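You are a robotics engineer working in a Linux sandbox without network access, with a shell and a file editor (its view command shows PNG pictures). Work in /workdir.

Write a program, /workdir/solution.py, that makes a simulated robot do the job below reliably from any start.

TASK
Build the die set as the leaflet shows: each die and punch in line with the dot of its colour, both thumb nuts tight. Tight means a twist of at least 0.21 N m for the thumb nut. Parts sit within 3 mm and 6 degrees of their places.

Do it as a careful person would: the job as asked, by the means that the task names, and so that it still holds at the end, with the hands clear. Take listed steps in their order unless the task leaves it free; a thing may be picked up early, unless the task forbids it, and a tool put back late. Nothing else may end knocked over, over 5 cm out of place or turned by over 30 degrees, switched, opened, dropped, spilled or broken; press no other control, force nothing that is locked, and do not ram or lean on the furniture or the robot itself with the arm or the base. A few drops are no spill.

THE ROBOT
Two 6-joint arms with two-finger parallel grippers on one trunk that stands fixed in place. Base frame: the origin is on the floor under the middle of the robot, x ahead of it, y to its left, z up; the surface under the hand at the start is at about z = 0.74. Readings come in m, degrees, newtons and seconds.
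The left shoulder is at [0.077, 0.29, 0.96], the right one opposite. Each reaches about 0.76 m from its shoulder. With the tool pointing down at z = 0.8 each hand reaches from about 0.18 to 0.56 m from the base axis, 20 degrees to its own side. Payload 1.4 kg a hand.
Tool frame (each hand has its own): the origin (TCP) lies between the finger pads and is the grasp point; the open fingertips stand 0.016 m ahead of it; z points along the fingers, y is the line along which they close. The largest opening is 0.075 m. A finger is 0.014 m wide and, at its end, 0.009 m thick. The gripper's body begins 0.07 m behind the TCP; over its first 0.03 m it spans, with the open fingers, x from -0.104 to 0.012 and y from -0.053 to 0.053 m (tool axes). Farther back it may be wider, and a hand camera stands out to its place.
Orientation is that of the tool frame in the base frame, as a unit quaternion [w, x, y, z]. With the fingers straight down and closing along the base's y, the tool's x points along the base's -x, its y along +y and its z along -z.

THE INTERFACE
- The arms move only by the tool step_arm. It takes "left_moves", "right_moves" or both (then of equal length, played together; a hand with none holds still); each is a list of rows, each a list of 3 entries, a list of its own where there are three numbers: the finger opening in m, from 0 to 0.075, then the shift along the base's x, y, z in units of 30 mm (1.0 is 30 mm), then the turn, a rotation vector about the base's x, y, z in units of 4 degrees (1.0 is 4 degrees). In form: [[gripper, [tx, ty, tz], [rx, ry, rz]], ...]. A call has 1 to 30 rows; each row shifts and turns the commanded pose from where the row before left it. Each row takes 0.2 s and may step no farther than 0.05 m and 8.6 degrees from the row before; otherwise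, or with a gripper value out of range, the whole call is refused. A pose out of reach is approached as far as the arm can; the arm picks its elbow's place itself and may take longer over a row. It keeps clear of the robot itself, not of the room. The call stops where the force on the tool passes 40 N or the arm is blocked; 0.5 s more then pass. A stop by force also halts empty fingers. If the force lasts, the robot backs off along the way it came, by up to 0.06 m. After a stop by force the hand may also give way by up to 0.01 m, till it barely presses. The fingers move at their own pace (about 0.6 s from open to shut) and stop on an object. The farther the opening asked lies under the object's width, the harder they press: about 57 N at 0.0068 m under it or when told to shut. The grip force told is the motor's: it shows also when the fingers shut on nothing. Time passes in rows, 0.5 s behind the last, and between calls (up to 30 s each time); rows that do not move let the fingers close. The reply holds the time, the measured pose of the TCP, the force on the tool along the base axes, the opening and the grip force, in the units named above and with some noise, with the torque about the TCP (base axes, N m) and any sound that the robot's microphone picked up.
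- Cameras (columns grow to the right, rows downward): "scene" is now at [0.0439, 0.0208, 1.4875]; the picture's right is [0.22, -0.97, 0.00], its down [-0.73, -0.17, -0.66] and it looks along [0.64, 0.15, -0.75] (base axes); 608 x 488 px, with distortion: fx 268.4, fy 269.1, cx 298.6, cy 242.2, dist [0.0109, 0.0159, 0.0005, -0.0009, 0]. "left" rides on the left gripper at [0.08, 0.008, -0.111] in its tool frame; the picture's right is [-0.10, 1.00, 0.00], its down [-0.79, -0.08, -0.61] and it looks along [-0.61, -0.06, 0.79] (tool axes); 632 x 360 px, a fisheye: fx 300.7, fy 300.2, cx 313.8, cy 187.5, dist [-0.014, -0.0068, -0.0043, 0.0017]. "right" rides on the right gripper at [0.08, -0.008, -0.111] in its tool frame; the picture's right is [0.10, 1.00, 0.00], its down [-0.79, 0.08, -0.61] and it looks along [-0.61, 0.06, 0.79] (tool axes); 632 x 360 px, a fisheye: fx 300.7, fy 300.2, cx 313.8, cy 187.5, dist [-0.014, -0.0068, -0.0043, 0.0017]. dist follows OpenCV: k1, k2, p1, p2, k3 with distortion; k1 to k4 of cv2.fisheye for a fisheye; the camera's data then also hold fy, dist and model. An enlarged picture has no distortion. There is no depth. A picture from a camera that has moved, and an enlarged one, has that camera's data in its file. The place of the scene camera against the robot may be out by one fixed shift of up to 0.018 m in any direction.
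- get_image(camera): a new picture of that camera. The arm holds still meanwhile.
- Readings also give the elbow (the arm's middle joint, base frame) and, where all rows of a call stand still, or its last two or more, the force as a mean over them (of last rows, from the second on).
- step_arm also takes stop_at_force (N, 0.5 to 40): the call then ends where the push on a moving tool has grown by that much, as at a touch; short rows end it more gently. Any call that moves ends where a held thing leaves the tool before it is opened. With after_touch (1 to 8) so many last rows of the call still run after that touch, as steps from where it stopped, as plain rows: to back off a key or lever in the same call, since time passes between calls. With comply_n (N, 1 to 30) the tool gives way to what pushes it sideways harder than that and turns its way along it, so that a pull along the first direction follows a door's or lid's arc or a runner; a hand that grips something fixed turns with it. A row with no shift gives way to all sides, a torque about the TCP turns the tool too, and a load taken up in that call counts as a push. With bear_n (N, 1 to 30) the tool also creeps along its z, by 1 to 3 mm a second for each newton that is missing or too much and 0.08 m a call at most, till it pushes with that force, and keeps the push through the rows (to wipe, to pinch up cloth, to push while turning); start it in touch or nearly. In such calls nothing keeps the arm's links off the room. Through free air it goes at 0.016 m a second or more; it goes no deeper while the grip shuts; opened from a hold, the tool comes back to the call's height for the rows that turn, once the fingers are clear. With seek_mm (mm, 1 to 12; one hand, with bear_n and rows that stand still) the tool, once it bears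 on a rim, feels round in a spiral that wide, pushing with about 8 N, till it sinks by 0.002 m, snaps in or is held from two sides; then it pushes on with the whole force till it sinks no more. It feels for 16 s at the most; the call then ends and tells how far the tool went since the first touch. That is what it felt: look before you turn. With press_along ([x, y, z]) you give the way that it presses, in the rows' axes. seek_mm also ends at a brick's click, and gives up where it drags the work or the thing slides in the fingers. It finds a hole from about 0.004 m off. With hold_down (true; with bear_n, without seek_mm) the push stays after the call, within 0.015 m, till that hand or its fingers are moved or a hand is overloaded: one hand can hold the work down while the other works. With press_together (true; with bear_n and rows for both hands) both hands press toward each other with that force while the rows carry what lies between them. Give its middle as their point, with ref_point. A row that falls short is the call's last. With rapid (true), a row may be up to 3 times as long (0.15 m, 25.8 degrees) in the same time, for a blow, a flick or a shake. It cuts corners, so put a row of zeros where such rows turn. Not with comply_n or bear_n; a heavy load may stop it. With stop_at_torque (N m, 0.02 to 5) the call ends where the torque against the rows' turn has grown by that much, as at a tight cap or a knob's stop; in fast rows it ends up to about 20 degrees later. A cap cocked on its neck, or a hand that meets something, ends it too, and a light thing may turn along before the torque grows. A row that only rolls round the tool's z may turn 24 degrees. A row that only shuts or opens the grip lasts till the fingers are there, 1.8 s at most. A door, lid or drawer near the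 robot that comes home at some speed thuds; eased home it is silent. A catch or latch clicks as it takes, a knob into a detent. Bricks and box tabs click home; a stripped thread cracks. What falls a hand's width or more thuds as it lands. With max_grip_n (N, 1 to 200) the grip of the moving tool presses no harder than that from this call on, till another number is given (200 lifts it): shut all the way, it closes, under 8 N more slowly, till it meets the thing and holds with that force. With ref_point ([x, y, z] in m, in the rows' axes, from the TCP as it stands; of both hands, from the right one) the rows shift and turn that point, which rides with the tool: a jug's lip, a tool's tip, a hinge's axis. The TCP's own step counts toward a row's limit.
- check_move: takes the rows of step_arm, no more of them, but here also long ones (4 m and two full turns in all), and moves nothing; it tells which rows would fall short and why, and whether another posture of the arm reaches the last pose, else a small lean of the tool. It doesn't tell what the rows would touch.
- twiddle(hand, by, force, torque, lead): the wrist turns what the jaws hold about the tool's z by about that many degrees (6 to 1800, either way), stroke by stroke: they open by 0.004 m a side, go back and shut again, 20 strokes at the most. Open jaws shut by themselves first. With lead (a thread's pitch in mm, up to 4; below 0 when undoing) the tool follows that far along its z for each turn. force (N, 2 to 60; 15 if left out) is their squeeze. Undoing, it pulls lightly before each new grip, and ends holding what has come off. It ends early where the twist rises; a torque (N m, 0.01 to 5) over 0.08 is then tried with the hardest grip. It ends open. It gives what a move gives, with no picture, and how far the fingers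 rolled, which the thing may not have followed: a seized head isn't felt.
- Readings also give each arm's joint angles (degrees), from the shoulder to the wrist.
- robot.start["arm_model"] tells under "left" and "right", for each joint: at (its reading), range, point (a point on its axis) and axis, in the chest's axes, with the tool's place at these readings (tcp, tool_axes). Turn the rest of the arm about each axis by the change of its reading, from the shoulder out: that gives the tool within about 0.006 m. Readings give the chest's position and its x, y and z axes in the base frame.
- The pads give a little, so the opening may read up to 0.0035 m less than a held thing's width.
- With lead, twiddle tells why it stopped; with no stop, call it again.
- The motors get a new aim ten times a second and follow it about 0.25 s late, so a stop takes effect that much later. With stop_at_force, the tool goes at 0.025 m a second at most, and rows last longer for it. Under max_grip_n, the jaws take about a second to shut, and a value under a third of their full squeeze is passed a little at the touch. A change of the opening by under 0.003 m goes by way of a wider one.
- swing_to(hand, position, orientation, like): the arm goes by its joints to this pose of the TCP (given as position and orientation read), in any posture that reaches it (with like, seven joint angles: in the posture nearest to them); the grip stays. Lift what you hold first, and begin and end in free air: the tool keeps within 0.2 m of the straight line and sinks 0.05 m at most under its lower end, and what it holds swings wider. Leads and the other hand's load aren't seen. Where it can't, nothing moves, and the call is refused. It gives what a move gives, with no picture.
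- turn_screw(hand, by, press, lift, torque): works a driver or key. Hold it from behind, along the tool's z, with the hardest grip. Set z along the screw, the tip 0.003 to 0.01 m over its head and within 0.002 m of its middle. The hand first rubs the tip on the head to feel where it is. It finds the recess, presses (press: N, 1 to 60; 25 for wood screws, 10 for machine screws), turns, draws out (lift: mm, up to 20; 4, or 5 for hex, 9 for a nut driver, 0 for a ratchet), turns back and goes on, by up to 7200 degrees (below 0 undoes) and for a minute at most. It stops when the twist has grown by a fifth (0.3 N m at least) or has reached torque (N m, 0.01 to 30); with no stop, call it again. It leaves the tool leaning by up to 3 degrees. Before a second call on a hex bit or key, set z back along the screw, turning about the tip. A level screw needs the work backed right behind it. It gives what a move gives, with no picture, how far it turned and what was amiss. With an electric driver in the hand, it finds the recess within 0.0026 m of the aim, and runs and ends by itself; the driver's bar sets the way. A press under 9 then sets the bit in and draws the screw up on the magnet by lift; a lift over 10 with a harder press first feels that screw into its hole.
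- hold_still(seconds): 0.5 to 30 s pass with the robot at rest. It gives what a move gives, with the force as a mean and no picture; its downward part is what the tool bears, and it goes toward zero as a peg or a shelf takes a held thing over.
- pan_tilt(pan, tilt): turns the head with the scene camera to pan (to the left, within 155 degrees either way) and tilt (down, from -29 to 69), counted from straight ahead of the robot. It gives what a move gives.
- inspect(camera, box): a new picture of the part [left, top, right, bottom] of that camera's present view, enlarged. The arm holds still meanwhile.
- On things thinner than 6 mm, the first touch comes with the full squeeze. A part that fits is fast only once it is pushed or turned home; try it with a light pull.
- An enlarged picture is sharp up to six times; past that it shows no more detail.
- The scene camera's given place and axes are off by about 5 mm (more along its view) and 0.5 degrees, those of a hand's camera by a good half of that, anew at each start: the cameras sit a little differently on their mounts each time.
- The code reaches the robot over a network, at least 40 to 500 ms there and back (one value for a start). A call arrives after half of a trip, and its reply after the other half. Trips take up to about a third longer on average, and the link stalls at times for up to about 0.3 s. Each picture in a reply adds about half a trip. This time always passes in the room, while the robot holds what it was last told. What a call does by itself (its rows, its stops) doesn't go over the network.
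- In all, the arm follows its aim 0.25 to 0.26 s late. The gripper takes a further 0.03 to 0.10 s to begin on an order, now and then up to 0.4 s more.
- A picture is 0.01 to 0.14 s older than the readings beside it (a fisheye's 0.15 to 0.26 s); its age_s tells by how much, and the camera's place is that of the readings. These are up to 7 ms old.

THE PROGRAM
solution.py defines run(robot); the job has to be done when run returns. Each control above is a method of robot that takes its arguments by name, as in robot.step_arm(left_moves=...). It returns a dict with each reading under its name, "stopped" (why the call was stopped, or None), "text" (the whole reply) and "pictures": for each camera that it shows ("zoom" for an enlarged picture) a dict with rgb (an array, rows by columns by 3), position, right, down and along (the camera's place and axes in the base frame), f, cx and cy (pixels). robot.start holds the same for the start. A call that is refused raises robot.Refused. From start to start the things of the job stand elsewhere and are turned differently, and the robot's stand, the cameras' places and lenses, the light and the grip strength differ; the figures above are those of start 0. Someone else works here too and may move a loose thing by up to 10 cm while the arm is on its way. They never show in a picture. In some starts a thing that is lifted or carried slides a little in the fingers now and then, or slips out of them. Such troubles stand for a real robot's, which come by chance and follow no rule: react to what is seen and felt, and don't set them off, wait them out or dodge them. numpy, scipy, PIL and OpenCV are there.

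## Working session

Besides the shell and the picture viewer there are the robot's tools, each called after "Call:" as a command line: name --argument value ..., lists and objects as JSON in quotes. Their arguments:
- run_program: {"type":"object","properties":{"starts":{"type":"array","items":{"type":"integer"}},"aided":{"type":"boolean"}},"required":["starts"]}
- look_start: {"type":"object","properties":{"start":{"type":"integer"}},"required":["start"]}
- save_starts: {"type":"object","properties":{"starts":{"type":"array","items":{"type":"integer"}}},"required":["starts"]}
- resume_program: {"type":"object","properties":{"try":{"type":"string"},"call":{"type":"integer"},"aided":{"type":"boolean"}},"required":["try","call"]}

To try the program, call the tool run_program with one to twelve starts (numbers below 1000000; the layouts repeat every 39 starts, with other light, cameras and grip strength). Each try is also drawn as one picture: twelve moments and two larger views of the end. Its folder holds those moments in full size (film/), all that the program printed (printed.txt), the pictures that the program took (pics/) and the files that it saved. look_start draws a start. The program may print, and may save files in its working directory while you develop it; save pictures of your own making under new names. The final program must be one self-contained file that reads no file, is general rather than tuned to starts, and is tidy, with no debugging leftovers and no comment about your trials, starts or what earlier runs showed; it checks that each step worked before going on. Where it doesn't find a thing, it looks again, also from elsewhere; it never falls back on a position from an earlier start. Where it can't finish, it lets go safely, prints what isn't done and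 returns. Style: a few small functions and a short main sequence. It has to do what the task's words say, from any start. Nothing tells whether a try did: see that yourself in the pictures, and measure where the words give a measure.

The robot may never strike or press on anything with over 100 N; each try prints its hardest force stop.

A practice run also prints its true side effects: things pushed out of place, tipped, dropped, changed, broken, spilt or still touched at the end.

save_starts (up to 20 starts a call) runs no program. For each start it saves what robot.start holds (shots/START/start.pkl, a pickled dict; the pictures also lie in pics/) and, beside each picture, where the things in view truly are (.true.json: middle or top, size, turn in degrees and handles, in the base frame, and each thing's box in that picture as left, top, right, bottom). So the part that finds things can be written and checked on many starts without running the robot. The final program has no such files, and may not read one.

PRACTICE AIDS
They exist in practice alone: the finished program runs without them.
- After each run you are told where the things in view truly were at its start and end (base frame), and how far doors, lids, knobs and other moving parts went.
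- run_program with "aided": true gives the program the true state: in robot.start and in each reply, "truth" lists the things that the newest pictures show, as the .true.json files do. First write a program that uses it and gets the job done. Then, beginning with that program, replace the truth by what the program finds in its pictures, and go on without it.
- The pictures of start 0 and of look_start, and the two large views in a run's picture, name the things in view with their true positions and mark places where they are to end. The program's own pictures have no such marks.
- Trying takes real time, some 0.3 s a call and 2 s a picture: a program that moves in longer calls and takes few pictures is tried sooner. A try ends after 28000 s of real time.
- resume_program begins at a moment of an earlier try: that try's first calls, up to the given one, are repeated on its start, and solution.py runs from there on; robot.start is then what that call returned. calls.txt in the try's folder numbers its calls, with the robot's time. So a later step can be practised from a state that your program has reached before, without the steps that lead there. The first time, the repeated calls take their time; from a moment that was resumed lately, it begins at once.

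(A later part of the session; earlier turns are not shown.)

```bash
cd /workdir && cat src/10_geometry.py src/20_shapes.py
```

```text
"""Builds the die set: dies, spacers, stripper plate, springs, punch plate, punches, top plate, nuts.

One Kalman filter holds the poses of all things together with the errors of both arms and all
cameras. Pictures correct it by fitting the edges of simple shapes. Every part is picked and
fitted under the eye of the hand camera, and checked before the next one is begun.
"""
from collections import namedtuple
from functools import cache, cached_property
from itertools import permutations, product

import cv2
import numpy as np
from numpy.linalg import inv, norm
from scipy.ndimage import minimum_filter1d
from scipy.spatial import ConvexHull
from scipy.spatial.transform import Rotation

MM, DEG = 0.001, np.pi / 180
X, Y, Z = 0, 1, 2
BENCH_Z = 0.74


class Trouble(Exception):
    """A step did not work."""


# ---------------------------------------------------------------- poses (4 x 4, or stacks of them)

def shift(x=0.0, y=0.0, z=0.0):
    pose = np.zeros(np.broadcast(x, y, z).shape + (4, 4)) + np.eye(4)
    pose[..., X, 3], pose[..., Y, 3], pose[..., Z, 3] = x, y, z
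    return pose


def turn(axis, angle):
    pose = np.zeros(np.shape(angle) + (4, 4)) + np.eye(4)
    i, j = (axis + 1) % 3, (axis + 2) % 3
    pose[..., i, i] = pose[..., j, j] = np.cos(angle)
    pose[..., j, i], pose[..., i, j] = np.sin(angle), -np.sin(angle)
    return pose


def make_pose(position, rotation):
    pose = shift(*position)
    pose[:3, :3] = rotation.as_matrix()
    return pose


def nudge(pose, twist):
    """The pose shifted by twist[:3] and turned about its own origin by twist[3:]."""
    moved = shift(*(pose[:3, 3] + twist[:3]))
    moved[:3, :3] = cv2.Rodrigues(np.asarray(twist[3:], float))[0] @ pose[:3, :3]
    return moved


def gap(goal, pose):
    """The twist that nudges the pose to the goal."""
    spin = Rotation.from_matrix(goal[:3, :3] @ pose[:3, :3].T).as_rotvec()
    return np.r_[goal[:3, 3] - pose[:3, 3], spin]


def carry(pose, points):
    return points @ np.swapaxes(pose[..., :3, :3], -1, -2) + pose[..., None, :3, 3]


def lever(arm):
    """Maps a body's twist about one point to its twist about the point that far from it."""
    matrix = np.eye(6)
    matrix[:3, 3:] = [[0, arm[2], -arm[1]], [-arm[2], 0, arm[0]], [arm[1], -arm[0], 0]]
    return matrix


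def axes(pose):
    """Maps a twist in the pose's own axes to its parent's axes."""
    matrix = np.zeros((6, 6))
    matrix[:3, :3] = matrix[3:, 3:] = pose[:3, :3]
    return matrix


def heading(pose):
    return np.arctan2(pose[..., Y, X], pose[..., X, X])


def lean(pose):
    """The angle between the pose's z and its parent's."""
    return np.arccos(np.clip(pose[..., Z, Z], -1, 1))


def sigmas(shift_mm, turn_deg):
    return np.r_[np.broadcast_to(shift_mm, 3) * MM, np.broadcast_to(turn_deg, 3) * DEG]


# ---------------------------------------------------------------- kinematics

SIDES = {"left": 1, "right": -1}
JOINT_RANGE = np.array([[-148, 173], [-88, 118], [2, 175], [-88, 88], [2, 178], [-118, 118]]) * DEG
SHOULDER, SHOULDER_OUT = np.array([0.06, 0.3, 0.96]), 0.02
UPPER_ARM, FOREARM, FOREARM_BEND, WRIST = 0.264, 0.2522, 13.761 * DEG, 0.074
FLANGE_TO_TCP = shift(0.044, 0, 0.1663)


def links(side, q):
    """The frames of the six joints and of the tool."""
    q = np.moveaxis(q, -1, 0)
    frames = [shift(*SHOULDER * [1, side, 1]) @ turn(Z, -side * q[0])]
    for step in (shift(x=SHOULDER_OUT) @ turn(Y, q[1]),
                 shift(z=UPPER_ARM) @ turn(Y, q[2] - FOREARM_BEND),
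                 shift(z=FOREARM) @ turn(Y, q[3] + FOREARM_BEND),
                 shift(z=WRIST) @ turn(X, side * (np.pi / 2 - q[4])),
                 turn(Z, -side * q[5]),
                 FLANGE_TO_TCP):
        frames.append(frames[-1] @ step)
    return frames


def joint_twists(side, frames):
    """The tool's twist for each joint's turning, as columns."""
    spins = np.array([frame[:3, axis] * sign for frame, axis, sign
                      in zip(frames, (Z, Y, Y, Y, X, Z), (-side, 1, 1, 1, -side, -side))])
    arms = frames[-1][:3, 3] - np.array([frame[:3, 3] for frame in frames[:6]])
    return np.c_[np.cross(spins, arms), spins].T


def joints_for(side, tool):
    """Joint angles for a tool pose, and the length of reach that is left (below 0: too far)."""
    wrist = (tool @ inv(FLANGE_TO_TCP))[..., :3, 3] - SHOULDER * [1, side, 1]
    azimuth = np.arctan2(wrist[..., Y], wrist[..., X])
    hand = turn(Z, -azimuth) @ tool
    pitch = np.arctan2(hand[..., X, Z], hand[..., Z, Z]) % (2 * np.pi)
    out = np.hypot(wrist[..., X], wrist[..., Y]) - SHOULDER_OUT - WRIST * np.sin(pitch)
    up = wrist[..., Z] - WRIST * np.cos(pitch)
    span = np.hypot(out, up)
    elbow = np.arccos(np.clip((span ** 2 - UPPER_ARM ** 2 - FOREARM ** 2) / (2 * UPPER_ARM * FOREARM), -1, 1))
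    lift = np.arctan2(out, up) - np.arctan2(FOREARM * np.sin(elbow), UPPER_ARM + FOREARM * np.cos(elbow))
    q = [-side * azimuth, lift, elbow + FOREARM_BEND, pitch - lift - elbow - FOREARM_BEND,
         np.pi / 2 + side * np.arcsin(np.clip(hand[..., Y, Z], -1, 1)),
         -side * np.arctan2(hand[..., Y, X], hand[..., Y, Y])]
    return np.stack(q, -1), UPPER_ARM + FOREARM - span


def gravity_torques(side, frames):
    """Roughly what the arm's own weight does at each joint, in N m."""
    places = [frame[:3, 3] for frame in frames]
    middles = [(places[1] + places[2]) / 2, (places[2] + places[3]) / 2, (places[3] + places[4]) / 2,
               places[4], places[5] + 0.076 * frames[5][:3, Z]]
    weights = np.outer([1.4, 1.0, 0.45, 0.4, 0.9], [0, 0, -9.81])
    spins = joint_twists(side, frames)[3:].T
    return np.array([np.cross(np.array(middles) - places[j], weights)[max(j - 1, 0):].sum(0) @ spins[j]
                     for j in range(6)])


def load_torques(side, frames, weight, place):
    """What a weight at that place in the tool's frame does at each joint."""
    force = np.array([0, 0, -weight])
    return joint_twists(side, frames).T @ np.r_[force, np.cross(frames[-1][:3, :3] @ place, force)]


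# ---------------------------------------------------------------- shapes (given in mm)

class Solid:
    """A convex body: its corners, its bounding planes and points on its skin."""

    def __init__(self, corners_mm):
        self.corners = np.array(corners_mm, float) * MM
        self.hull = ConvexHull(self.corners)
        planes = np.unique(self.hull.equations.round(6), axis=0)
        self.planes = np.resize(planes, (max(16, len(planes)), 4))

    def skin(self, spacing):
        points = []
        for a, b, c in self.corners[self.hull.simplices]:
            steps = int(max(norm(a - b), norm(b - c), norm(c - a)) / spacing) + 1
            u, v = np.array([(i, j) for i in range(steps + 1) for j in range(steps + 1 - i)]).T / steps
            points.append(a + np.outer(u, b - a) + np.outer(v, c - a))
        points = np.vstack([self.corners] + points)
        return points[np.unique((points / spacing).round(), axis=0, return_index=True)[1]]


def box(xs, ys, zs):
    return Solid(list(product(xs, ys, zs)))


def ring(radius, z, x=0, y=0, count=28):
    """Points round a level circle and their tangents."""
    angles = (np.arange(count) + 0.5) * 2 * np.pi / count
    cos, sin = np.cos(angles), np.sin(angles)
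    return np.c_[x + radius * cos, y + radius * sin, z + 0 * cos] * MM, np.c_[-sin, cos, 0 * cos]


def line(start, end):
    """Points along a straight edge and their tangents."""
    start, end = np.array(start, float), np.array(end, float)
    count = int(np.clip(norm(end - start) / 3, 6, 30))
    along = (np.arange(count)[:, None] + 0.5) / count
    return (start + along * (end - start)) * MM, np.tile((end - start) / norm(end - start), (count, 1))


def rim(half_x, half_y, z, corner=7):
    """The four sides of a level rectangle with rounded corners."""
    x, y = half_x - corner, half_y - corner
    return ([line((-x, s * half_y, z), (x, s * half_y, z)) for s in (-1, 1)]
            + [line((s * half_x, -y, z), (s * half_x, y, z)) for s in (-1, 1)])


Drum = namedtuple("Drum", "radius foot top x", defaults=[0])


class Shape:
    """The solids and edges of a thing, about the middle of its foot. The first solid bears its paint.

    A profile lists (radius, z) of a turned part, from the top outward and down; its inner corners are edges.
    """

    def __init__(self, solids=(), drums=(), edges=(), painted=None, profiles=()):
        self.drums, self.edges, self.profiles = drums, list(edges), [np.array(profile, float) for profile in profiles]
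        self.solids = list(solids) + [
            Solid(np.vstack([ring(d.radius, z, d.x, count=12)[0] for z in (d.foot, d.top)]) / MM) for d in drums]
        self.corners = np.vstack([solid.corners for solid in self.solids])
        self.height = self.corners[:, Z].max()
        if painted is None:
            size = np.ptp(self.solids[0].corners, axis=0)
            painted = self.solids[0].skin(size.min() / 4)
            painted = painted[painted[:, Z] > size[Z] - MM] if size[Y] > 50 * MM else painted
        self.painted = np.random.default_rng(0).permutation(painted)[:120]

    @cached_property
    def skin(self):
        return np.vstack([solid.skin(5 * MM) for solid in self.solids])

    def outline(self, eye):
        """Points, tangents and edge numbers of the edges, with the drums' flanks as seen from the eye."""
        edges = list(self.edges)
        for profile in self.profiles:
            for before, corner, after in zip(profile, profile[1:], profile[2:]):
                points, tangents = ring(*corner)
                sight = np.c_[(np.cross(tangents, [0, 0, 1]) * (eye - points)).sum(1), eye[Z] - points[:, Z]]
                shown = np.any([sight @ [-dz, dr] > 0 for dr, dz in (corner - before, after - corner)], axis=0)
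                edges.append((points[shown], tangents[shown]))
        for d in self.drums:
            x, y = eye[X] / MM - d.x, eye[Y] / MM
            for side in (-1, 1) if np.hypot(x, y) > 1.5 * d.radius else ():
                angle = np.arctan2(y, x) + side * np.arccos(d.radius / np.hypot(x, y))
                flank = d.x + d.radius * np.cos(angle), d.radius * np.sin(angle)
                edges.append(line((*flank, d.foot + 1), (*flank, d.top - 1)))
        numbers = np.concatenate([np.full(len(points), i) for i, (points, _) in enumerate(edges)])
        return np.vstack([e[0] for e in edges]), np.vstack([e[1] for e in edges]), numbers


STATIONS, PILLARS, DOT_ROW = (-37.5, -12.5, 12.5, 37.5), (-63, 63), -31
HOLDER_SEATS = list(product((-60, -20, 20, 60), (-22, 22)))
BASE_TOP, STUD_TOP, HOLDER_TOP, RAIL_TOP = 24, 128, 58, 12


def plate(thickness, punch_holes):
    holes = [ring(7.4, thickness, x) for x in PILLARS] + [ring(r, thickness, x, count=16) for x, r in punch_holes]
    return Shape([box((-80, 80), (-21, 21), (0, thickness))],
                 edges=rim(79.6, 20.6, thickness) + rim(80, 21, 0.3) + holes)


def sleeve(height, radius):
    return Shape(drums=[Drum(radius, 0, height)], edges=[ring(7, height), ring(7, 0)],
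                 profiles=[[(0, height), (10.6, height), (11, height - 0.4), (11, 0.3), (10.7, 0)]])


def leaflet_border(margin):
    """Points that lie the margin outside the leaflet's foot and its lower sides."""
    y = 211 + margin
    return np.vstack([line((-2 - margin, -y, 3), (-2 - margin, y, 3))[0]]
                     + [line((4, side, 13), (58, side, 101))[0] for side in (-y, y)])


SHAPES = {
    "base": Shape([box((-85, 85), (-40, 40), (0, BASE_TOP))],
                  [Drum(r, foot, top, x) for x in PILLARS for r, foot, top in ((6, BASE_TOP, 107), (4, 109, STUD_TOP))],
                  rim(84.5, 39.5, BASE_TOP) + [ring(3, STUD_TOP, x, count=12) for x in PILLARS]
                  + [ring(r, BASE_TOP, x, y, 16) for x in STATIONS for r, y in ((8.4, 0), (6, DOT_ROW))]),
    "holder": Shape([box((-82, 82), (-40, 40), (0, HOLDER_TOP))],
                    edges=rim(81.6, 39.6, HOLDER_TOP) + rim(82, 40, 2)),
    "rack": Shape([box((x - 6, x + 6), (-105, 105), (0, RAIL_TOP)) for x in (-50, 50)],
                  edges=[line((x, -100, z), (x, 100, z)) for x in (-56, -44, 44, 56) for z in (0, RAIL_TOP)]),
    "leaflet": Shape([Solid([(x, y, z) for x, z in ((0, 0), (-2, 3), (154, 259), (200, 0)) for y in (-211, 211)])],
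                     edges=[line((-2, -205, 3), (-2, 205, 3))]
                     + [line((-2, y, 3), (76, y, 131)) for y in (-211, 211)], painted=leaflet_border(9)),
    "die": Shape(drums=[Drum(9.5, 12, 24), Drum(7, 0, 12)], edges=[ring(5, 24, count=20)],
                 profiles=[[(0, 24), (9, 24), (9.5, 23.5), (9.5, 12.2), (7, 12)], [(7, 12), (7, 1), (6.1, 0), (0, 0)]]),
    "punch": Shape(drums=[Drum(7.5, 51, 61), Drum(4, 0, 51)],
                   profiles=[[(0, 61), (6.45, 61), (7.5, 60), (7.5, 51.1), (4, 51)], [(4, 51), (4, 0), (0, 0)]]),
    "spacer": sleeve(16, 11),
    "spring": sleeve(32, 10.7),
    "nut": Shape(drums=[Drum(15, 6, 16), Drum(9.4, 0, 6)], edges=[ring(4.9, 16, count=16)],
                 profiles=[[(0, 16), (14, 16), (15, 15), (15, 6.5), (14, 6)], [(9.4, 6), (9.4, 0.5), (8.9, 0)]]),
    "stripper plate": plate(8, [(x, 4.8) for x in STATIONS]),
    "punch plate": plate(10, [(x, 4.8) for x in STATIONS]),
    "top plate": plate(12, []),
}


@cache
def finger(side, opening):
    """How one finger looks in the tool frame, as two solids, for an opening in mm."""
    def section(z, back, front, thickness):
        return [(x, side * (opening / 2 + y), z) for x in (back, front) for y in (0, thickness)]

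    return [Solid(section(16.5, -7, 6.5, 6) + section(-12, -31, 10, 10)),
            Solid(section(-12, -31, 10, 10) + section(-32, -54, 11, 18) + section(-64, -104, 12, 27))]


FINGER_STEPS = [  # the room that a finger takes up, as blocks: x from and to, thickness, z from and to
    (-7, 7, 9, 4, 16.5), (-32, 7.5, 10, -13, 4.5), (-51, 9.5, 18, -33, -13), (-79, 9.5, 24, -42, -33),
    (-96, 10, 26.5, -64, -42)]
PALM = Solid([(x, side * y, z) for x, y in ((10.5, 24), (4, 36), (-13, 49.5), (-77, 49.5), (-97, 28))
              for side in (-1, 1) for z in (-100, -68 if x > -90 else -74)])
SLIDE = box((-76, -12), (-49.5, 49.5), (-70, -63))
FINGER_OUTLINES = Shape([PALM], edges=[
    line(*[(x, side * (37.5 + y), z) for x, y, z in ends]) for side in (-1, 1) for ends in (
        [(4, 0, 16.6), (-5, 0, 16.6)], [(-8, 0, 14.5), (-26, 0, -6.5)], [(6.8, 2.4, 12.5), (10, 4.6, -13)])])
```

```bash
cd /workdir && cat src/30_belief.py src/40_vision.py
```

```text
# ---------------------------------------------------------------- what is believed, and how surely

class Belief:
    """A Kalman filter over the errors of all frames."""
    SIZE = 220

    def __init__(self):
        self.mean, self.cov, self.used = np.zeros(self.SIZE), np.zeros((self.SIZE, self.SIZE)), 0

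    def add(self, spread, mean=0.0):
        slot = slice(self.used, self.used + len(spread))
        self.used += len(spread)
        self.mean[slot], self.cov[slot, slot] = mean, np.diag(np.square(spread))
        return slot

    def fade(self, slot, keep, spread):
        """Keeps a share of some errors, and adds new doubt to them."""
        self.mean[slot] *= keep
        self.cov[slot] *= np.reshape(keep, (-1, 1))
        self.cov[:, slot] *= keep
        self.cov[slot, slot] += np.diag(np.square(spread))

    def learn(self, jacobian, information, pull):
        """Takes in a measurement of jacobian @ error, given in information form."""
        cross = self.cov @ jacobian.T
        gain = cross @ inv(np.eye(len(pull)) + information @ jacobian @ cross)
        self.mean += gain @ pull
        self.cov -= gain @ information @ cross.T
        self.cov = (self.cov + self.cov.T) / 2


class Frame:
    """An uncertain pose that rides on another one, or stands in the robot's base frame."""

    def __init__(self, belief, parent=None, local=np.eye(4), spread=np.zeros(6)):
        self.belief, self.parent, self.local, self.slot = belief, parent, local, belief.add(spread)

    def locate(self):
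        """The pose in the base frame, and how it depends on the errors."""
        above, jacobian = self.parent.locate() if self.parent else (np.eye(4), np.zeros((6, Belief.SIZE)))
        pose = above @ nudge(self.local, self.belief.mean[self.slot])
        jacobian = lever(pose[:3, 3] - above[:3, 3]) @ jacobian
        jacobian[:, self.slot] += axes(above)
        return pose, jacobian

    @property
    def pose(self):
        return self.locate()[0]

    def seen_from(self, other):
        pose, jacobian = self.locate()
        if other is None:
            return pose, jacobian
        origin, drift = other.locate()
        return inv(origin) @ pose, axes(origin).T @ (jacobian - lever(pose[:3, 3] - origin[:3, 3]) @ drift)

    def doubt(self, other):
        """The covariance of the pose as seen from the other frame."""
        jacobian = self.seen_from(other)[1]
        return jacobian @ self.belief.cov @ jacobian.T

    def put(self, parent, local, spread):
        """Forgets what was known and starts from this pose."""
        self.parent, self.local = parent, local
        self.belief.fade(self.slot, np.zeros(6), spread)

    def slack(self, spread, pivot=np.zeros(3)):
        """Twists, as columns, by which the frame may have moved about a point in its parent's frame."""
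        return lever(self.seen_from(self.parent)[0][:3, 3] - pivot) * spread

    def loosen(self, slack):
        self.belief.cov[self.slot, self.slot] += slack @ slack.T

    def hand_to(self, parent):
        """Lets the frame ride on another parent from now on, keeping what is known."""
        self.local, jacobian = self.seen_from(parent)
        self.parent, change = parent, np.eye(Belief.SIZE)
        change[self.slot] = jacobian
        self.belief.mean[self.slot] = 0
        self.belief.cov = change @ self.belief.cov @ change.T

    def pin(self, other, points, axis, value, spread):
        """Takes in that these points of the frame have that coordinate in the other frame."""
        pose, jacobian = self.seen_from(other)
        places = carry(pose, np.array(points, float))
        rows = np.array([lever(place - pose[:3, 3])[axis] for place in places]) @ jacobian
        self.belief.learn(rows, np.eye(len(rows)) / spread ** 2, (value - places[:, axis]) / spread ** 2)


class Thing(Frame):
    def __init__(self, belief, kind, paint=None):
        super().__init__(belief)
        self.kind, self.paint, self.shape = kind, paint, SHAPES[kind]
        self.found, self.fitted, self.mishaps = False, False, 0

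    def __str__(self):
        return f"{self.paint} {self.kind}"


NO_LOAD = (0.0, np.zeros(3))


class Tool(Frame):
    """A hand's true TCP: the joints as read, plus their offsets, play, sag and a wandering rest."""
    WANDER = 0.13 * DEG

    def __init__(self, belief, side, q):
        super().__init__(belief, spread=sigmas(3, 0.6))
        self.side, self.q, self.way, self.load = side, q, np.zeros(6), NO_LOAD
        self.offset = belief.add(np.full(6, 2.0 * DEG))
        self.play = belief.add(np.full(6, 0.12 * DEG), -0.2 * DEG)
        self.sag = belief.add(np.array([0, 0.1, 0.1, 0.2, 0.2, 0.2]) * DEG, np.array([0, 0, 0, 0.25, 0, 0]) * DEG)
        self.wander = belief.add(np.full(6, self.WANDER))

    def moved(self, q):
        step = q - self.q
        self.q, self.way = q, np.clip(self.way + step / (0.25 * DEG), -1, 1)
        keep = np.exp(-(np.abs(step) + 0.3 * np.abs(step).max()) / 0.35)
        self.belief.fade(self.wander, keep, self.WANDER * np.sqrt(1 - keep ** 2))

    def torques(self, q):
        frames = links(self.side, q)
        return gravity_torques(self.side, frames) + load_torques(self.side, frames, *self.load)

    def locate(self, q=None, way=None):
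        q, way = (self.q, self.way) if q is None else (q, way)
        terms = ((self.offset, 1), (self.wander, 1), (self.play, way), (self.sag, self.torques(q)))
        frames = links(self.side, q + sum(self.belief.mean[slot] * by for slot, by in terms))
        root = shift(*SHOULDER * [1, self.side, 1])
        pose = nudge(root, self.belief.mean[self.slot]) @ inv(root) @ frames[-1]
        jacobian, twists = np.zeros((6, Belief.SIZE)), joint_twists(self.side, frames)
        jacobian[:, self.slot] = lever(pose[:3, 3] - root[:3, 3])
        for slot, by in terms:
            jacobian[:, slot] = twists * by
        return pose, jacobian

    def rough_joints(self, poses):
        """About what the joints read with the tool truly at these poses, and the reach that is left."""
        root, mean = shift(*SHOULDER * [1, self.side, 1]), self.belief.mean
        q, reach = joints_for(self.side, root @ inv(nudge(root, mean[self.slot])) @ poses)
        return q - mean[self.offset], reach

    def exact_joints(self, pose, way):
        """What the joints read with the tool truly at the pose, when they came there that way."""
        aim = self.rough_joints(pose)[0]
        return 2 * aim - self.rough_joints(self.locate(aim, way)[0])[0]


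# ---------------------------------------------------------------- fitting shapes to pictures

BENCH_RGB, UNPAINTED = np.array([85, 125, 110]), (200, 0, 140)
PAINTS = {  # ranges of hue, saturation and brightness, with the bench balanced to BENCH_RGB
    "bench": ((140, 180), (0.2, 0.45), (0.15, 1)),
    "green": ((105, 148), (0.27, 1), (0.15, 1)),
    "red": ((-25, 11), (0.28, 1), (0.15, 1)),
    "yellow": ((36, 65), (0.3, 1), (0.3, 1)),
    "blue": ((205, 238), (0.42, 1), (0.2, 1)),
    "purple": ((243, 300), (0.25, 1), (0.08, 1)),
    "orange": ((10, 33), (0.6, 1), (0.25, 1)),
    "bronze": ((12, 95), (0.25, 1), (0.05, 1)),
    "black": ((180, 300), (0, 0.6), (0, 0.45)),
    "silver": ((185, 300), (0, 0.45), (0.25, 1)),
}
Fit = namedtuple("Fit", "score pose information pull")
NO_FIT = Fit(0.0, None, None, None)


def camera_pose(picture):
    sides = np.array([picture["right"], picture["down"], picture["along"]]).T
    return make_pose(picture["position"], Rotation.from_matrix(sides))


def hidden(points, eye, bodies):
    """Which points cannot be seen from the eye; each body is given by its planes."""
    planes = np.array(bodies)
    at_eye = planes[..., :3] @ eye + planes[..., 3] + 0.3 * MM
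    slope = np.tensordot(points - eye, planes[..., :3], (1, 2))
    crossing = -at_eye / np.where(slope == 0, 1e-12, slope)
    enters = np.where(slope < 0, crossing, 0).max(2)
    leaves = np.where(slope < 0, 1, crossing).min(2)
    return (enters < np.minimum(leaves, 1)).any(1)


def window_mean(images, numbers, pixels, reach):
    """The mean of the windows round these pixels, each cut from its own half-size image."""
    total = np.zeros((2 * reach + 1, 2 * reach + 1), np.float32)
    for number, (u, v) in zip(numbers, (pixels / 2 - reach).round().astype(int).tolist()):
        top, left = max(-v, 0), max(-u, 0)
        window = images[number][v + top:max(v + len(total), 0), u + left:max(u + len(total), 0)]
        total[top:top + window.shape[0], left:left + window.shape[1]] += window
    return total / len(pixels)


class View:
    """A picture without distortion, and the frame of its camera."""

    def __init__(self, rgb, focal, centre, camera):
        self.rgb, self.focal, self.centre, self.camera = rgb, focal, np.array(centre), camera
        self.size, self.masks = np.array(rgb.shape[1::-1]), {}
        self.image = cv2.GaussianBlur(255 * (rgb.astype(np.float32) / 255) ** 0.75, (0, 0), 0.7)

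    def project(self, points):
        return self.centre + self.focal * points[..., :2] / np.maximum(points[..., 2:], 0.01)

    def on_level(self, pixels, z):
        """Where the rays through these pixels meet the height z."""
        pose = self.camera.pose
        rays = np.c_[(pixels - self.centre) / self.focal, np.ones(len(pixels))] @ pose[:3, :3].T
        return pose[:3, 3] + rays * (z - pose[Z, 3]) / rays[:, 2:]

    def shows(self, points, bodies):
        pixels = self.project(points)
        return ((pixels > 3) & (pixels < self.size - 4)).all(1) & ~hidden(points, np.zeros(3), bodies)

    @cached_property
    def hsv(self):
        smooth = cv2.GaussianBlur(self.rgb.astype(np.float32) / 255, (0, 0), 0.8)
        hue, saturation, value = cv2.split(cv2.cvtColor(smooth, cv2.COLOR_RGB2HSV))
        bench = (np.abs(hue - 160) < 22) & (np.abs(saturation - 0.32) < 0.12) & (value > 0.2)
        if bench.mean() > 0.03:
            gain = BENCH_RGB / 255 / np.median(smooth[bench][::7], axis=0)
            smooth *= gain / gain.mean() * np.clip(gain.mean(), 0.7, 1.3)
        return cv2.split(cv2.cvtColor(np.minimum(smooth, 1), cv2.COLOR_RGB2HSV))

    def mask(self, paint):
        if paint not in self.masks:
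            ((low, high), saturations, values), (hue, saturation, value) = PAINTS[paint], self.hsv
            fits = ((hue >= low) & (hue <= high)) | (hue >= low + 360)
            if saturations[0] == 0:
                fits |= saturation < 0.14
            for channel, (least, most) in ((saturation, saturations), (value, values)):
                fits &= (channel >= least) & (channel <= most)
            self.masks[paint] = fits.astype(np.uint8)
        return self.masks[paint]

    def share(self, paint, points):
        """The share of these points, or of each set of them, that is seen on that paint."""
        pixels = np.clip(self.project(points).round().astype(int), 0, self.size - 1)
        return self.mask(paint)[pixels[..., 1], pixels[..., 0]].mean(-1)

    @cached_property
    def ridges(self):
        """At half size and for eight directions, how near each pixel is to an edge across it."""
        small = cv2.resize(self.image, None, fx=0.5, fy=0.5, interpolation=cv2.INTER_AREA)
        dx, dy = (cv2.Sobel(small, cv2.CV_32F, *order) / 8 for order in ((1, 0), (0, 1)))
        across = [norm(dx * float(np.cos(a)) + dy * float(np.sin(a)), axis=2) for a in np.arange(8) * np.pi / 8]
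        maps = []
        for k in range(8):
            strength = np.maximum(across[k] - across[k - 4], 0)
            near = cv2.GaussianBlur(cv2.dilate(strength / (strength + 6), np.ones((3, 3))), (0, 0), 1)
            maps.append(near - 0.7 * cv2.blur(near, (21, 21)))
        return maps

    def edges_near(self, pixels, normals, reach):
        """For each pixel, the place and strength of the likeliest edge along its normal."""
        steps = np.arange(-reach - 1, reach + 1.1, 0.5)
        probes = pixels[:, None] + steps[:, None] * normals[:, None]
        tangents = normals[:, None, ::-1] * [1, -1]
        profile = sum(cv2.remap(self.image, (probes + aside * tangents).astype(np.float32), None, cv2.INTER_LINEAR,
                                borderMode=cv2.BORDER_REPLICATE) for aside in (-1, 0, 1)) / 3
        slope, steps = norm(profile[:, 2:] - profile[:, :-2], axis=2), steps[2:-2]
        before, here, after = slope[:, :-2], slope[:, 1:-1], slope[:, 2:]
        worth = np.sqrt(here) * (here >= before) * (here >= after) * np.exp(-0.7 * (steps / reach) ** 2)
        best = np.arange(len(pixels)), worth.argmax(1)
        bend = np.minimum(before[best] - 2 * here[best] + after[best], -1e-6)
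        offsets = steps[best[1]] + np.clip(0.25 * (before[best] - after[best]) / bend, -0.5, 0.5)
        return pixels + offsets[:, None] * normals, here[best] * (worth[best] > 0)


def as_view(picture, camera):
    return View(picture["rgb"], picture["f"], (picture["cx"], picture["cy"]), camera)


class Fitter:
    """Fits a shape to a view. Poses are in the camera's frame: the guess, nudged by root @ whims."""
    EDGE_SLACK, SHARP = 0.15 * MM, 3.0

    def __init__(self, view, shape, paint, guess, doubt, bodies):
        self.view, self.shape, self.paint, self.guess, self.bodies = view, shape, paint, guess, bodies
        spreads, ways = np.linalg.eigh(doubt)
        self.root = ways * np.sqrt(np.maximum(spreads, 0))
        self.choose_edges(np.zeros(6))

    def pose(self, whims):
        return nudge(self.guess, self.root @ whims)

    def visible(self, pose, points):
        bevels = np.array([0, 0, 0, 0.5 * MM * bool(self.shape.profiles)])
        own = [solid.planes @ inv(pose) + bevels for solid in self.shape.solids]
        return self.view.shows(carry(pose, points), self.bodies + own)

    def choose_edges(self, whims):
        pose = self.pose(whims)
        points, tangents, numbers = self.shape.outline(inv(pose)[:3, 3])
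        shown = self.visible(pose, points)
        self.points, self.tangents = points[shown], tangents[shown]
        self.members = numbers[shown, None] == np.unique(numbers[shown])
        return len(self.points) >= 12

    def linearise(self, whims):
        """The edge points' pixels and normals, and how far a twist moves them along these."""
        pose = self.pose(whims)
        points = carry(pose, self.points)
        pixels = self.view.project(points)
        along = self.view.project(points + 0.1 * MM * self.tangents @ pose[:3, :3].T) - pixels
        normals = along[:, ::-1] * [1, -1] / (norm(along, axis=1, keepdims=True) + 1e-12)
        depth = points[:, 2:]
        push = self.view.focal / depth * np.c_[normals, -(normals * points[:, :2]).sum(1, keepdims=True) / depth]
        return pixels, normals, np.c_[push, np.cross(points - pose[:3, 3], push)]

    def solve(self, whims, targets, trust, scale):
        """Robust steps that draw the edge points to their targets; each edge may be a little off as a whole."""
        slack = 0.15 + self.EDGE_SLACK * self.view.focal / self.guess[Z, 3]
        share = self.members @ np.minimum(1, 10 / self.members.sum(0))
        unknowns = np.r_[whims, np.zeros(self.members.shape[1])]
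        for step in range(4):
            pixels, normals, jacobian = self.linearise(unknowns[:6])
            design = np.c_[jacobian @ self.root, slack * self.members]
            misses = ((targets - pixels) * normals).sum(1) - design[:, 6:] @ unknowns[6:]
            weights = trust * share / (1 + (misses / (scale * (2 if step == 0 else 1))) ** 2) / scale ** 2
            normal = design.T @ (design * weights[:, None]) + np.eye(len(unknowns))
            change = np.linalg.solve(normal, design.T @ (weights * misses) - unknowns)
            unknowns, misses = unknowns + change, misses - design @ change
        full = np.c_[jacobian, design[:, 6:]]
        inner = full.T @ (full * weights[:, None])
        information = inner[:6, :6] - inner[:6, 6:] @ np.linalg.solve(normal[6:, 6:], inner[6:, :6])
        seen = np.c_[jacobian, design[:, 6:]].T @ (weights * (misses + design @ unknowns))
        pull = seen[:6] - inner[:6, 6:] @ np.linalg.solve(normal[6:, 6:], seen[6:])
        return unknowns, misses, information, pull

    def refine(self, whims, reach, paint_wanted):
        noise = 0.3 + 0.04 * MM * self.view.focal / self.guess[Z, 3]
        for step, span in enumerate(np.geomspace(reach, 2 + 2 * noise, 5)):
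            if step in (0, 3) and not self.choose_edges(whims):
                return NO_FIT
            targets, strengths = self.view.edges_near(*self.linearise(whims)[:2], span)
            trust = strengths ** 2 / (strengths ** 2 + (1.5 * self.SHARP) ** 2)
            scale = noise if step == 4 else max(noise, span / 4)
            unknowns, misses, information, pull = self.solve(whims, targets, trust, scale)
            whims = unknowns[:6]
        held, pose = (strengths > self.SHARP) & (np.abs(misses) < 1.6 * noise), self.pose(whims)
        score = held.mean() - 0.004 * whims @ whims - 0.02 * np.mean(unknowns[6:] ** 2)
        return Fit(score * min(1.0, self.paint_share(pose) / paint_wanted), pose, information, pull)

    def painted(self, pose):
        return self.shape.painted[self.visible(pose, self.shape.painted) & bool(self.paint)]

    def paint_share(self, pose):
        points = self.painted(pose)
        return self.view.share(self.paint, carry(pose, points)) if len(points) else 1.0

    def votes(self, whims, reach, painted):
        """How well the outline matches for each shift of it, in steps of two pixels."""
        pixels, normals, _ = self.linearise(whims)
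        ways = np.round(np.arctan2(normals[:, 1], normals[:, 0]) * 8 / np.pi).astype(int) % 8
        votes = window_mean(self.view.ridges, ways, pixels, reach)
        if len(painted):
            spots = self.view.project(carry(self.pose(whims), painted))
            votes += 0.4 * window_mean([self.view.mask(self.paint)[::2, ::2]], [0] * len(spots), spots, reach)
        return pixels, votes

    def starts(self, slides, count):
        """The likeliest poses when the guess may be far off; slides maps whims to the shift in the picture."""
        reach = int(min(1.7 * norm(slides, 2), 90)) + 2
        steps = np.moveaxis(np.mgrid[-reach:reach + 1, -reach:reach + 1][::-1], 0, -1) * 2.0
        penalty = 0.006 * (steps @ inv(slides @ slides.T + 4 * np.eye(2)) * steps).sum(2)
        unslide = np.eye(6) - np.linalg.pinv(slides) @ slides
        found, painted = [], self.painted(self.guess)
        for whims in np.r_[np.zeros((1, 6)), np.random.default_rng(0).normal(size=(count, 6)) * 1.2] @ unslide:
            pixels, votes = self.votes(whims, reach, painted)
            votes = votes - penalty - 0.003 * whims @ whims
            best = np.unravel_index(votes.argmax(), votes.shape)
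            found.append((votes[best], whims + np.linalg.pinv(slides) @ steps[best], pixels + steps[best]))
        found.sort(key=lambda entry: -entry[0])
        return [self.solve(whims, targets, 1.0, 3.0)[0][:6] for _, whims, targets in found[:1 + min(count // 8, 2)]]

    def run(self, paint_wanted=0.5):
        """The best fit; it scores less where a smaller share than is wanted shows the paint."""
        if len(self.points) < 12:
            return NO_FIT
        _, normals, jacobian = self.linearise(np.zeros(6))
        moves = jacobian @ self.root
        spread = np.sqrt((moves ** 2).sum(1).mean())
        starts = [np.zeros(6)]
        if spread > 2:
            slides = np.linalg.solve(normals.T @ normals + 0.1 * np.eye(2), normals.T @ moves)
            warp = np.sqrt(((moves - normals @ slides) ** 2).sum(1).mean())
            starts = self.starts(slides, int(min(warp ** 2, 50)))
        fits = [self.refine(whims, np.clip(3 + 2 * spread, 4, 7), paint_wanted) for whims in starts]
        return max(fits, key=lambda fit: fit.score)
```

```bash
cd /workdir && cat src/50_world.py
```

```text
# ---------------------------------------------------------------- the bench and what is on it

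COLOURS = ("green", "red", "yellow", "blue")
KIT = ([("base", "silver"), ("holder", "silver"), ("punch plate", "silver"), ("stripper plate", "black"),
        ("top plate", "orange")] + list(product(("die", "punch"), COLOURS))
       + 2 * [("spacer", "bronze"), ("spring", "purple"), ("nut", "black")])
STAND = box((-200, 168), (-430, 430), (860, 892))
FURNITURE = [box(xs, (-1200, 1200), zs) for xs, zs in (  # about the bench's middle: its top, the wall, the window sill
    ((-225, 600), (-30, 0)), ((230, 600), (0, 700)), ((160, 600), (211, 261)))]
GOOD_FIT, SURE_FIT = 0.45, 0.62
Rest = namedtuple("Rest", "parent local spread")


def is_flat(thing):
    return thing.kind.endswith("plate") or thing.kind in ("base", "holder")


def is_over(flat, point):
    return (np.abs(carry(inv(flat.pose), point[None])[0, :2]) < flat.shape.solids[0].corners[:, :2].max(0)).all()


def on_floor(shape, attitude, z):
    """The attitude, raised or lowered till the shape rests at the height z."""
    return shift(z=z - carry(attitude, shape.corners)[:, Z].min()) @ attitude


class World:
    def __init__(self):
        self.belief, self.arms = Belief(), []
        self.kit = [Thing(self.belief, kind, paint) for kind, paint in KIT]
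        self.base, self.holder = self.kit[:2]
        self.leaflet, self.rack = Thing(self.belief, "leaflet", "bench"), Thing(self.belief, "rack")
        self.head, self.bench, self.bench_half = Frame(self.belief), Frame(self.belief), None
        self.seat_rows = {"die": 0, "punch": 0}

    def things(self):
        return [thing for thing in self.kit + [self.leaflet, self.rack] if thing.found]

    def parts(self, kind, paint=None):
        return [thing for thing in self.kit if thing.kind == kind and paint in (None, thing.paint)]

    def solids(self, but):
        """(solid, pose) pairs for the furniture and all things but one."""
        poses = [([STAND], np.eye(4)), (FURNITURE, self.bench.pose)][:1 + (self.bench_half is not None)]
        poses += [(thing.shape.solids, thing.pose) for thing in self.things() if thing is not but]
        return [(solid, pose) for solids, pose in poses for solid in solids]

    def bodies(self, origin, but):
        """The planes of all that can block the sight, in the frame of the origin."""
        hands = [(solid, pose) for arm in self.arms for pose in [arm.tool.pose] for solid in arm.blinds()]
        return [solid.planes @ inv(pose) @ origin for solid, pose in self.solids(but) + hands]

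    def fit(self, view, thing, bodies=None, slack=np.zeros((6, 1))):
        guess, jacobian = thing.seen_from(view.camera)
        added = jacobian[:, thing.slot] @ slack
        doubt = jacobian @ self.belief.cov @ jacobian.T + added @ added.T
        held = isinstance(thing.parent, Tool)
        return Fitter(view, thing.shape, None if held else thing.paint, guess, doubt,
                      bodies or self.bodies(view.camera.pose, thing)).run(0.5 if bodies else 0.3)

    def accept(self, view, thing, fit):
        self.belief.learn(thing.seen_from(view.camera)[1], fit.information, fit.pull)

    def observe(self, view, thing, slack=None):
        """Corrects the belief by the thing's edges; tells whether it was seen. It may have moved by the slack."""
        fit = self.fit(view, thing)
        if slack is not None and fit.score < 0.68:
            moved = self.fit(view, thing, slack=slack)
            if moved.score > max(fit.score + 0.12, GOOD_FIT + 0.05):
                fit = moved
                thing.loosen(slack)
        if fit.score > GOOD_FIT:
            self.accept(view, thing, fit)
        return fit.score > GOOD_FIT

    def set_bench(self, view):
        """Finds the bench as the largest patch of its colour."""
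        mask = cv2.morphologyEx(view.mask("bench"), cv2.MORPH_OPEN, np.ones((3, 3)))
        if mask.mean() < 0.02:
            raise Trouble("the bench is not in sight")
        middle, (length, depth), yaw = footprint(view.on_level(max(contours(mask), key=cv2.contourArea), BENCH_Z))
        self.bench.put(None, shift(*middle, BENCH_Z) @ turn(Z, yaw % np.pi - np.pi / 2), np.zeros(6))
        self.anchor(self.bench, view.camera)
        self.bench_half = np.array([depth, length]) / 2

    def find_leaflet(self, view):
        """The leaflet stands where its border has the bench's colour outside, but not inside."""
        x, y, yaw = np.meshgrid(np.arange(-60, 61, 8), np.arange(-140, 141, 8), np.arange(-12, 13, 2))
        poses = (shift(x * MM, y * MM) @ turn(Z, yaw * DEG)).reshape(-1, 4, 4)
        seen = inv(view.camera.pose) @ self.bench.pose @ poses
        outside, inside = (view.share("bench", carry(seen, leaflet_border(margin))) for margin in (7, -7))
        self.leaflet.put(self.bench, poses[(outside - inside).argmax()], sigmas([5, 6, 0], [0, 0, 1.2]))
        self.leaflet.found = True
        self.observe(view, self.leaflet)

    def on_bench(self, points, margin=0.0):
        return (np.abs(carry(inv(self.bench.pose), points)[..., :2]) < self.bench_half - margin).all(-1)

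    def patches(self, view, thing):
        """Outlines of what has the thing's paint and is not explained by something else."""
        mask, to_camera = view.mask(thing.paint).copy(), inv(view.camera.pose)

        def outline(pose, corners):
            return cv2.convexHull(view.project(carry(to_camera @ pose, corners)).astype(np.int32))

        pixels = np.mgrid[:view.size[0]:4, :view.size[1]:4].T
        over_bench = self.on_bench(view.on_level(pixels.reshape(-1, 2), BENCH_Z + 20 * MM), -20 * MM)
        mask &= cv2.resize(over_bench.reshape(pixels.shape[:2]).astype(np.uint8), view.size)
        for other in self.things():
            inside = cv2.fillConvexPoly(np.zeros_like(mask), outline(other.pose, other.shape.solids[0].corners), 1)
            if other is self.leaflet or other.paint == thing.paint or cv2.mean(mask, inside)[0] > 0.3:
                mask[inside > 0] = 0
        cv2.drawContours(mask, contours(cv2.morphologyEx(mask, cv2.MORPH_CLOSE, np.ones((3, 3)))), -1, 1, cv2.FILLED)
        brush = 17 if is_flat(thing) else 13 if thing.paint == "black" else 3
        return contours(cv2.morphologyEx(mask, cv2.MORPH_OPEN, cv2.getStructuringElement(cv2.MORPH_ELLIPSE, [brush] * 2)))

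    def flat_rests(self, view, thing, patch):
        loose = thing.kind.endswith("plate")
        for z in BENCH_Z + MM * np.array([0, RAIL_TOP] if loose else [0]):
            middle, _, yaw = footprint(view.on_level(patch, z + thing.shape.solids[0].corners[:, Z].max()))
            for flip in (0, np.pi) if thing is self.base else (0,):
                yield Rest(None, shift(*middle, z) @ turn(Z, yaw + flip),
                           sigmas([8, 8, 4], [7, 4, 4]) if loose else sigmas([10, 10, 0], [0, 0, 4]))

    def round_rests(self, view, thing, patch, upright):
        spot = cv2.convexHull(patch)[:, 0]
        spot = np.array([cv2.minEnclosingCircle(spot)[0]])
        painted = thing.shape.solids[0].corners.mean(0)[None]
        if upright and thing.kind in ("die", "punch") and self.holder.found:
            for x, y in HOLDER_SEATS:
                seat = shift(x * MM, y * MM, HOLDER_TOP * MM - thing.shape.drums[0].foot * MM)
                head = carry(self.holder.pose @ seat, painted)
                if norm(view.on_level(spot, head[0, Z]) - head) < 10 * MM:
                    yield Rest(self.holder, seat, sigmas([0.5, 0.5, 0.3], [0.5, 0.5, 0]))
        attitudes = [np.eye(4)] if upright else [turn(X, np.pi)] + [
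            turn(Z, yaw) @ turn(Y, np.pi / 2) for yaw in np.arange(12) * np.pi / 6]
        flats = [other for other in self.things() if is_flat(other)]
        for attitude, floor in product(attitudes, [None] + flats):
            level = carry(floor.pose, floor.shape.solids[0].corners)[:, Z].max() if floor else BENCH_Z
            pose = on_floor(thing.shape, attitude, level)
            head = carry(pose, painted)[0]
            pose = shift(*view.on_level(spot, head[Z])[0] - head) @ pose
            below = [flat for flat in flats if is_over(flat, pose[:3, 3])]
            if (floor in below) if floor else not {self.base, self.holder} & set(below):
                lying = abs(attitude[Z, Z]) < 0.5
                yield Rest(None, pose, sigmas([3, 3, 1], [3, 3, 10]) if lying else sigmas([3, 3, 0], 0))

    def best_rest(self, view, thing, rests):
        """Of (patch, rest) pairs, the rest whose edges fit the view best."""
        best, bodies = (NO_FIT, None), self.bodies(view.camera.pose, thing)
        for patch, rest in rests:
            thing.put(*rest)
            corners = view.project(carry(thing.seen_from(view.camera)[0], thing.shape.solids[0].corners))
            share = cv2.contourArea(patch) / cv2.contourArea(cv2.convexHull(corners.astype(np.float32)))
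            if 0.25 < share < 2.2 and self.on_bench(thing.pose[None, :3, 3], 20 * MM * is_flat(thing)):
                self.anchor(thing, view.camera)
                fit = self.fit(view, thing, bodies)
                fit = fit._replace(score=fit.score - 0.15 * max(0.0, abs(np.log(share)) - 0.2))
                best = max(best, (fit, rest), key=lambda pair: pair[0].score)
        return best

    def anchor(self, thing, camera):
        """Lets a thing that was placed by a picture share the errors of that picture's camera."""
        if thing.parent is None:
            pose, drift = camera.locate()
            ray = thing.local[:3, 3] - pose[:3, 3]
            along_level = np.diag([1.0, 1, 1, 0, 0, 1])
            along_level[:3, Z] -= ray / ray[Z]
            change = np.eye(Belief.SIZE)
            change[thing.slot] += along_level @ lever(ray) @ drift
            self.belief.cov = change @ self.belief.cov @ change.T

    def search(self, view, thing):
        """Looks for the thing all over the view, however it lies; tells whether it was seen."""
        former, was_found = Rest(thing.parent, thing.seen_from(thing.parent)[0], sigmas(2, 1)), thing.found
        thing.found = False
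        patches = self.patches(view, thing)
        if is_flat(thing):
            fit, rest = self.best_rest(view, thing, [(p, r) for p in patches for r in self.flat_rests(view, thing, p)])
        else:
            fit, rest = NO_FIT, None
            for upright in (True, False):
                if fit.score < SURE_FIT:
                    rests = [(p, r) for p in patches for r in self.round_rests(view, thing, p, upright)]
                    other, its_rest = self.best_rest(view, thing, rests)
                    if other.score > fit.score + (0 if upright else 0.1):
                        fit, rest = other, its_rest
        seen = fit.score > GOOD_FIT
        thing.put(*rest if seen else former)
        thing.found = seen or was_found
        if seen:
            self.anchor(thing, view.camera)
            self.accept(view, thing, fit)
            if thing.parent is self.holder:
                self.seat_rows[thing.kind] = thing.local[Y, 3]
        return seen

    def find_rack(self, view):
        """The rack is looked for under the stripper plate."""
        pose = self.parts("stripper plate")[0].pose
        self.rack.put(None, shift(*pose[:2, 3], BENCH_Z) @ turn(Z, heading(pose)), sigmas([5, 10, 0], [0, 0, 2]))
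        self.anchor(self.rack, view.camera)
        self.rack.found = self.observe(view, self.rack)

    def read_dots(self, view):
        """The colours of the base's dots, along its x."""
        base = self.base.seen_from(view.camera)[0]
        shares = {(colour, x): view.share(colour, carry(base, ring(3, BASE_TOP, x, DOT_ROW)[0]))
                  for colour, x in product(COLOURS, STATIONS)}
        order = max(permutations(COLOURS), key=lambda colours: sum(map(shares.get, zip(colours, STATIONS))))
        if sorted(map(shares.get, zip(order, STATIONS)))[1] < 0.3:
            raise Trouble("the dots on the base cannot be read")
        return dict(zip(order, STATIONS))


def contours(mask):
    return [patch[:, 0] for patch in cv2.findContours(mask, cv2.RETR_EXTERNAL, cv2.CHAIN_APPROX_NONE)[0]]


def footprint(points):
    """The middle, the long and the short side, and the long side's heading of the rectangle round the points."""
    middle, sides, angle = cv2.minAreaRect(points[:, :2].astype(np.float32))
    return middle, sorted(sides, reverse=True), (angle + 90 * (sides[0] < sides[1])) * DEG


def mosaic(pictures, camera, focal=1000):
    """Joins enlarged pictures that were taken from one place."""
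    spans = np.array([[(corner - np.array([p["cx"], p["cy"]])) * focal / p["f"]
                       for corner in (0, np.array(p["rgb"].shape[1::-1]) - 1)] for p in pictures])
    centre = -np.floor(spans[:, 0].min(0))
    rgb = np.full((*np.ceil(spans[:, 1].max(0) + centre).astype(int)[::-1], 3), UNPAINTED, np.uint8)
    for picture, (start, _) in zip(pictures, spans):
        cv2.warpAffine(picture["rgb"], np.c_[np.eye(2) * focal / picture["f"], start + centre], rgb.shape[1::-1], rgb,
                       cv2.INTER_LINEAR, cv2.BORDER_TRANSPARENT)
    return View(rgb, focal, centre, camera)
```

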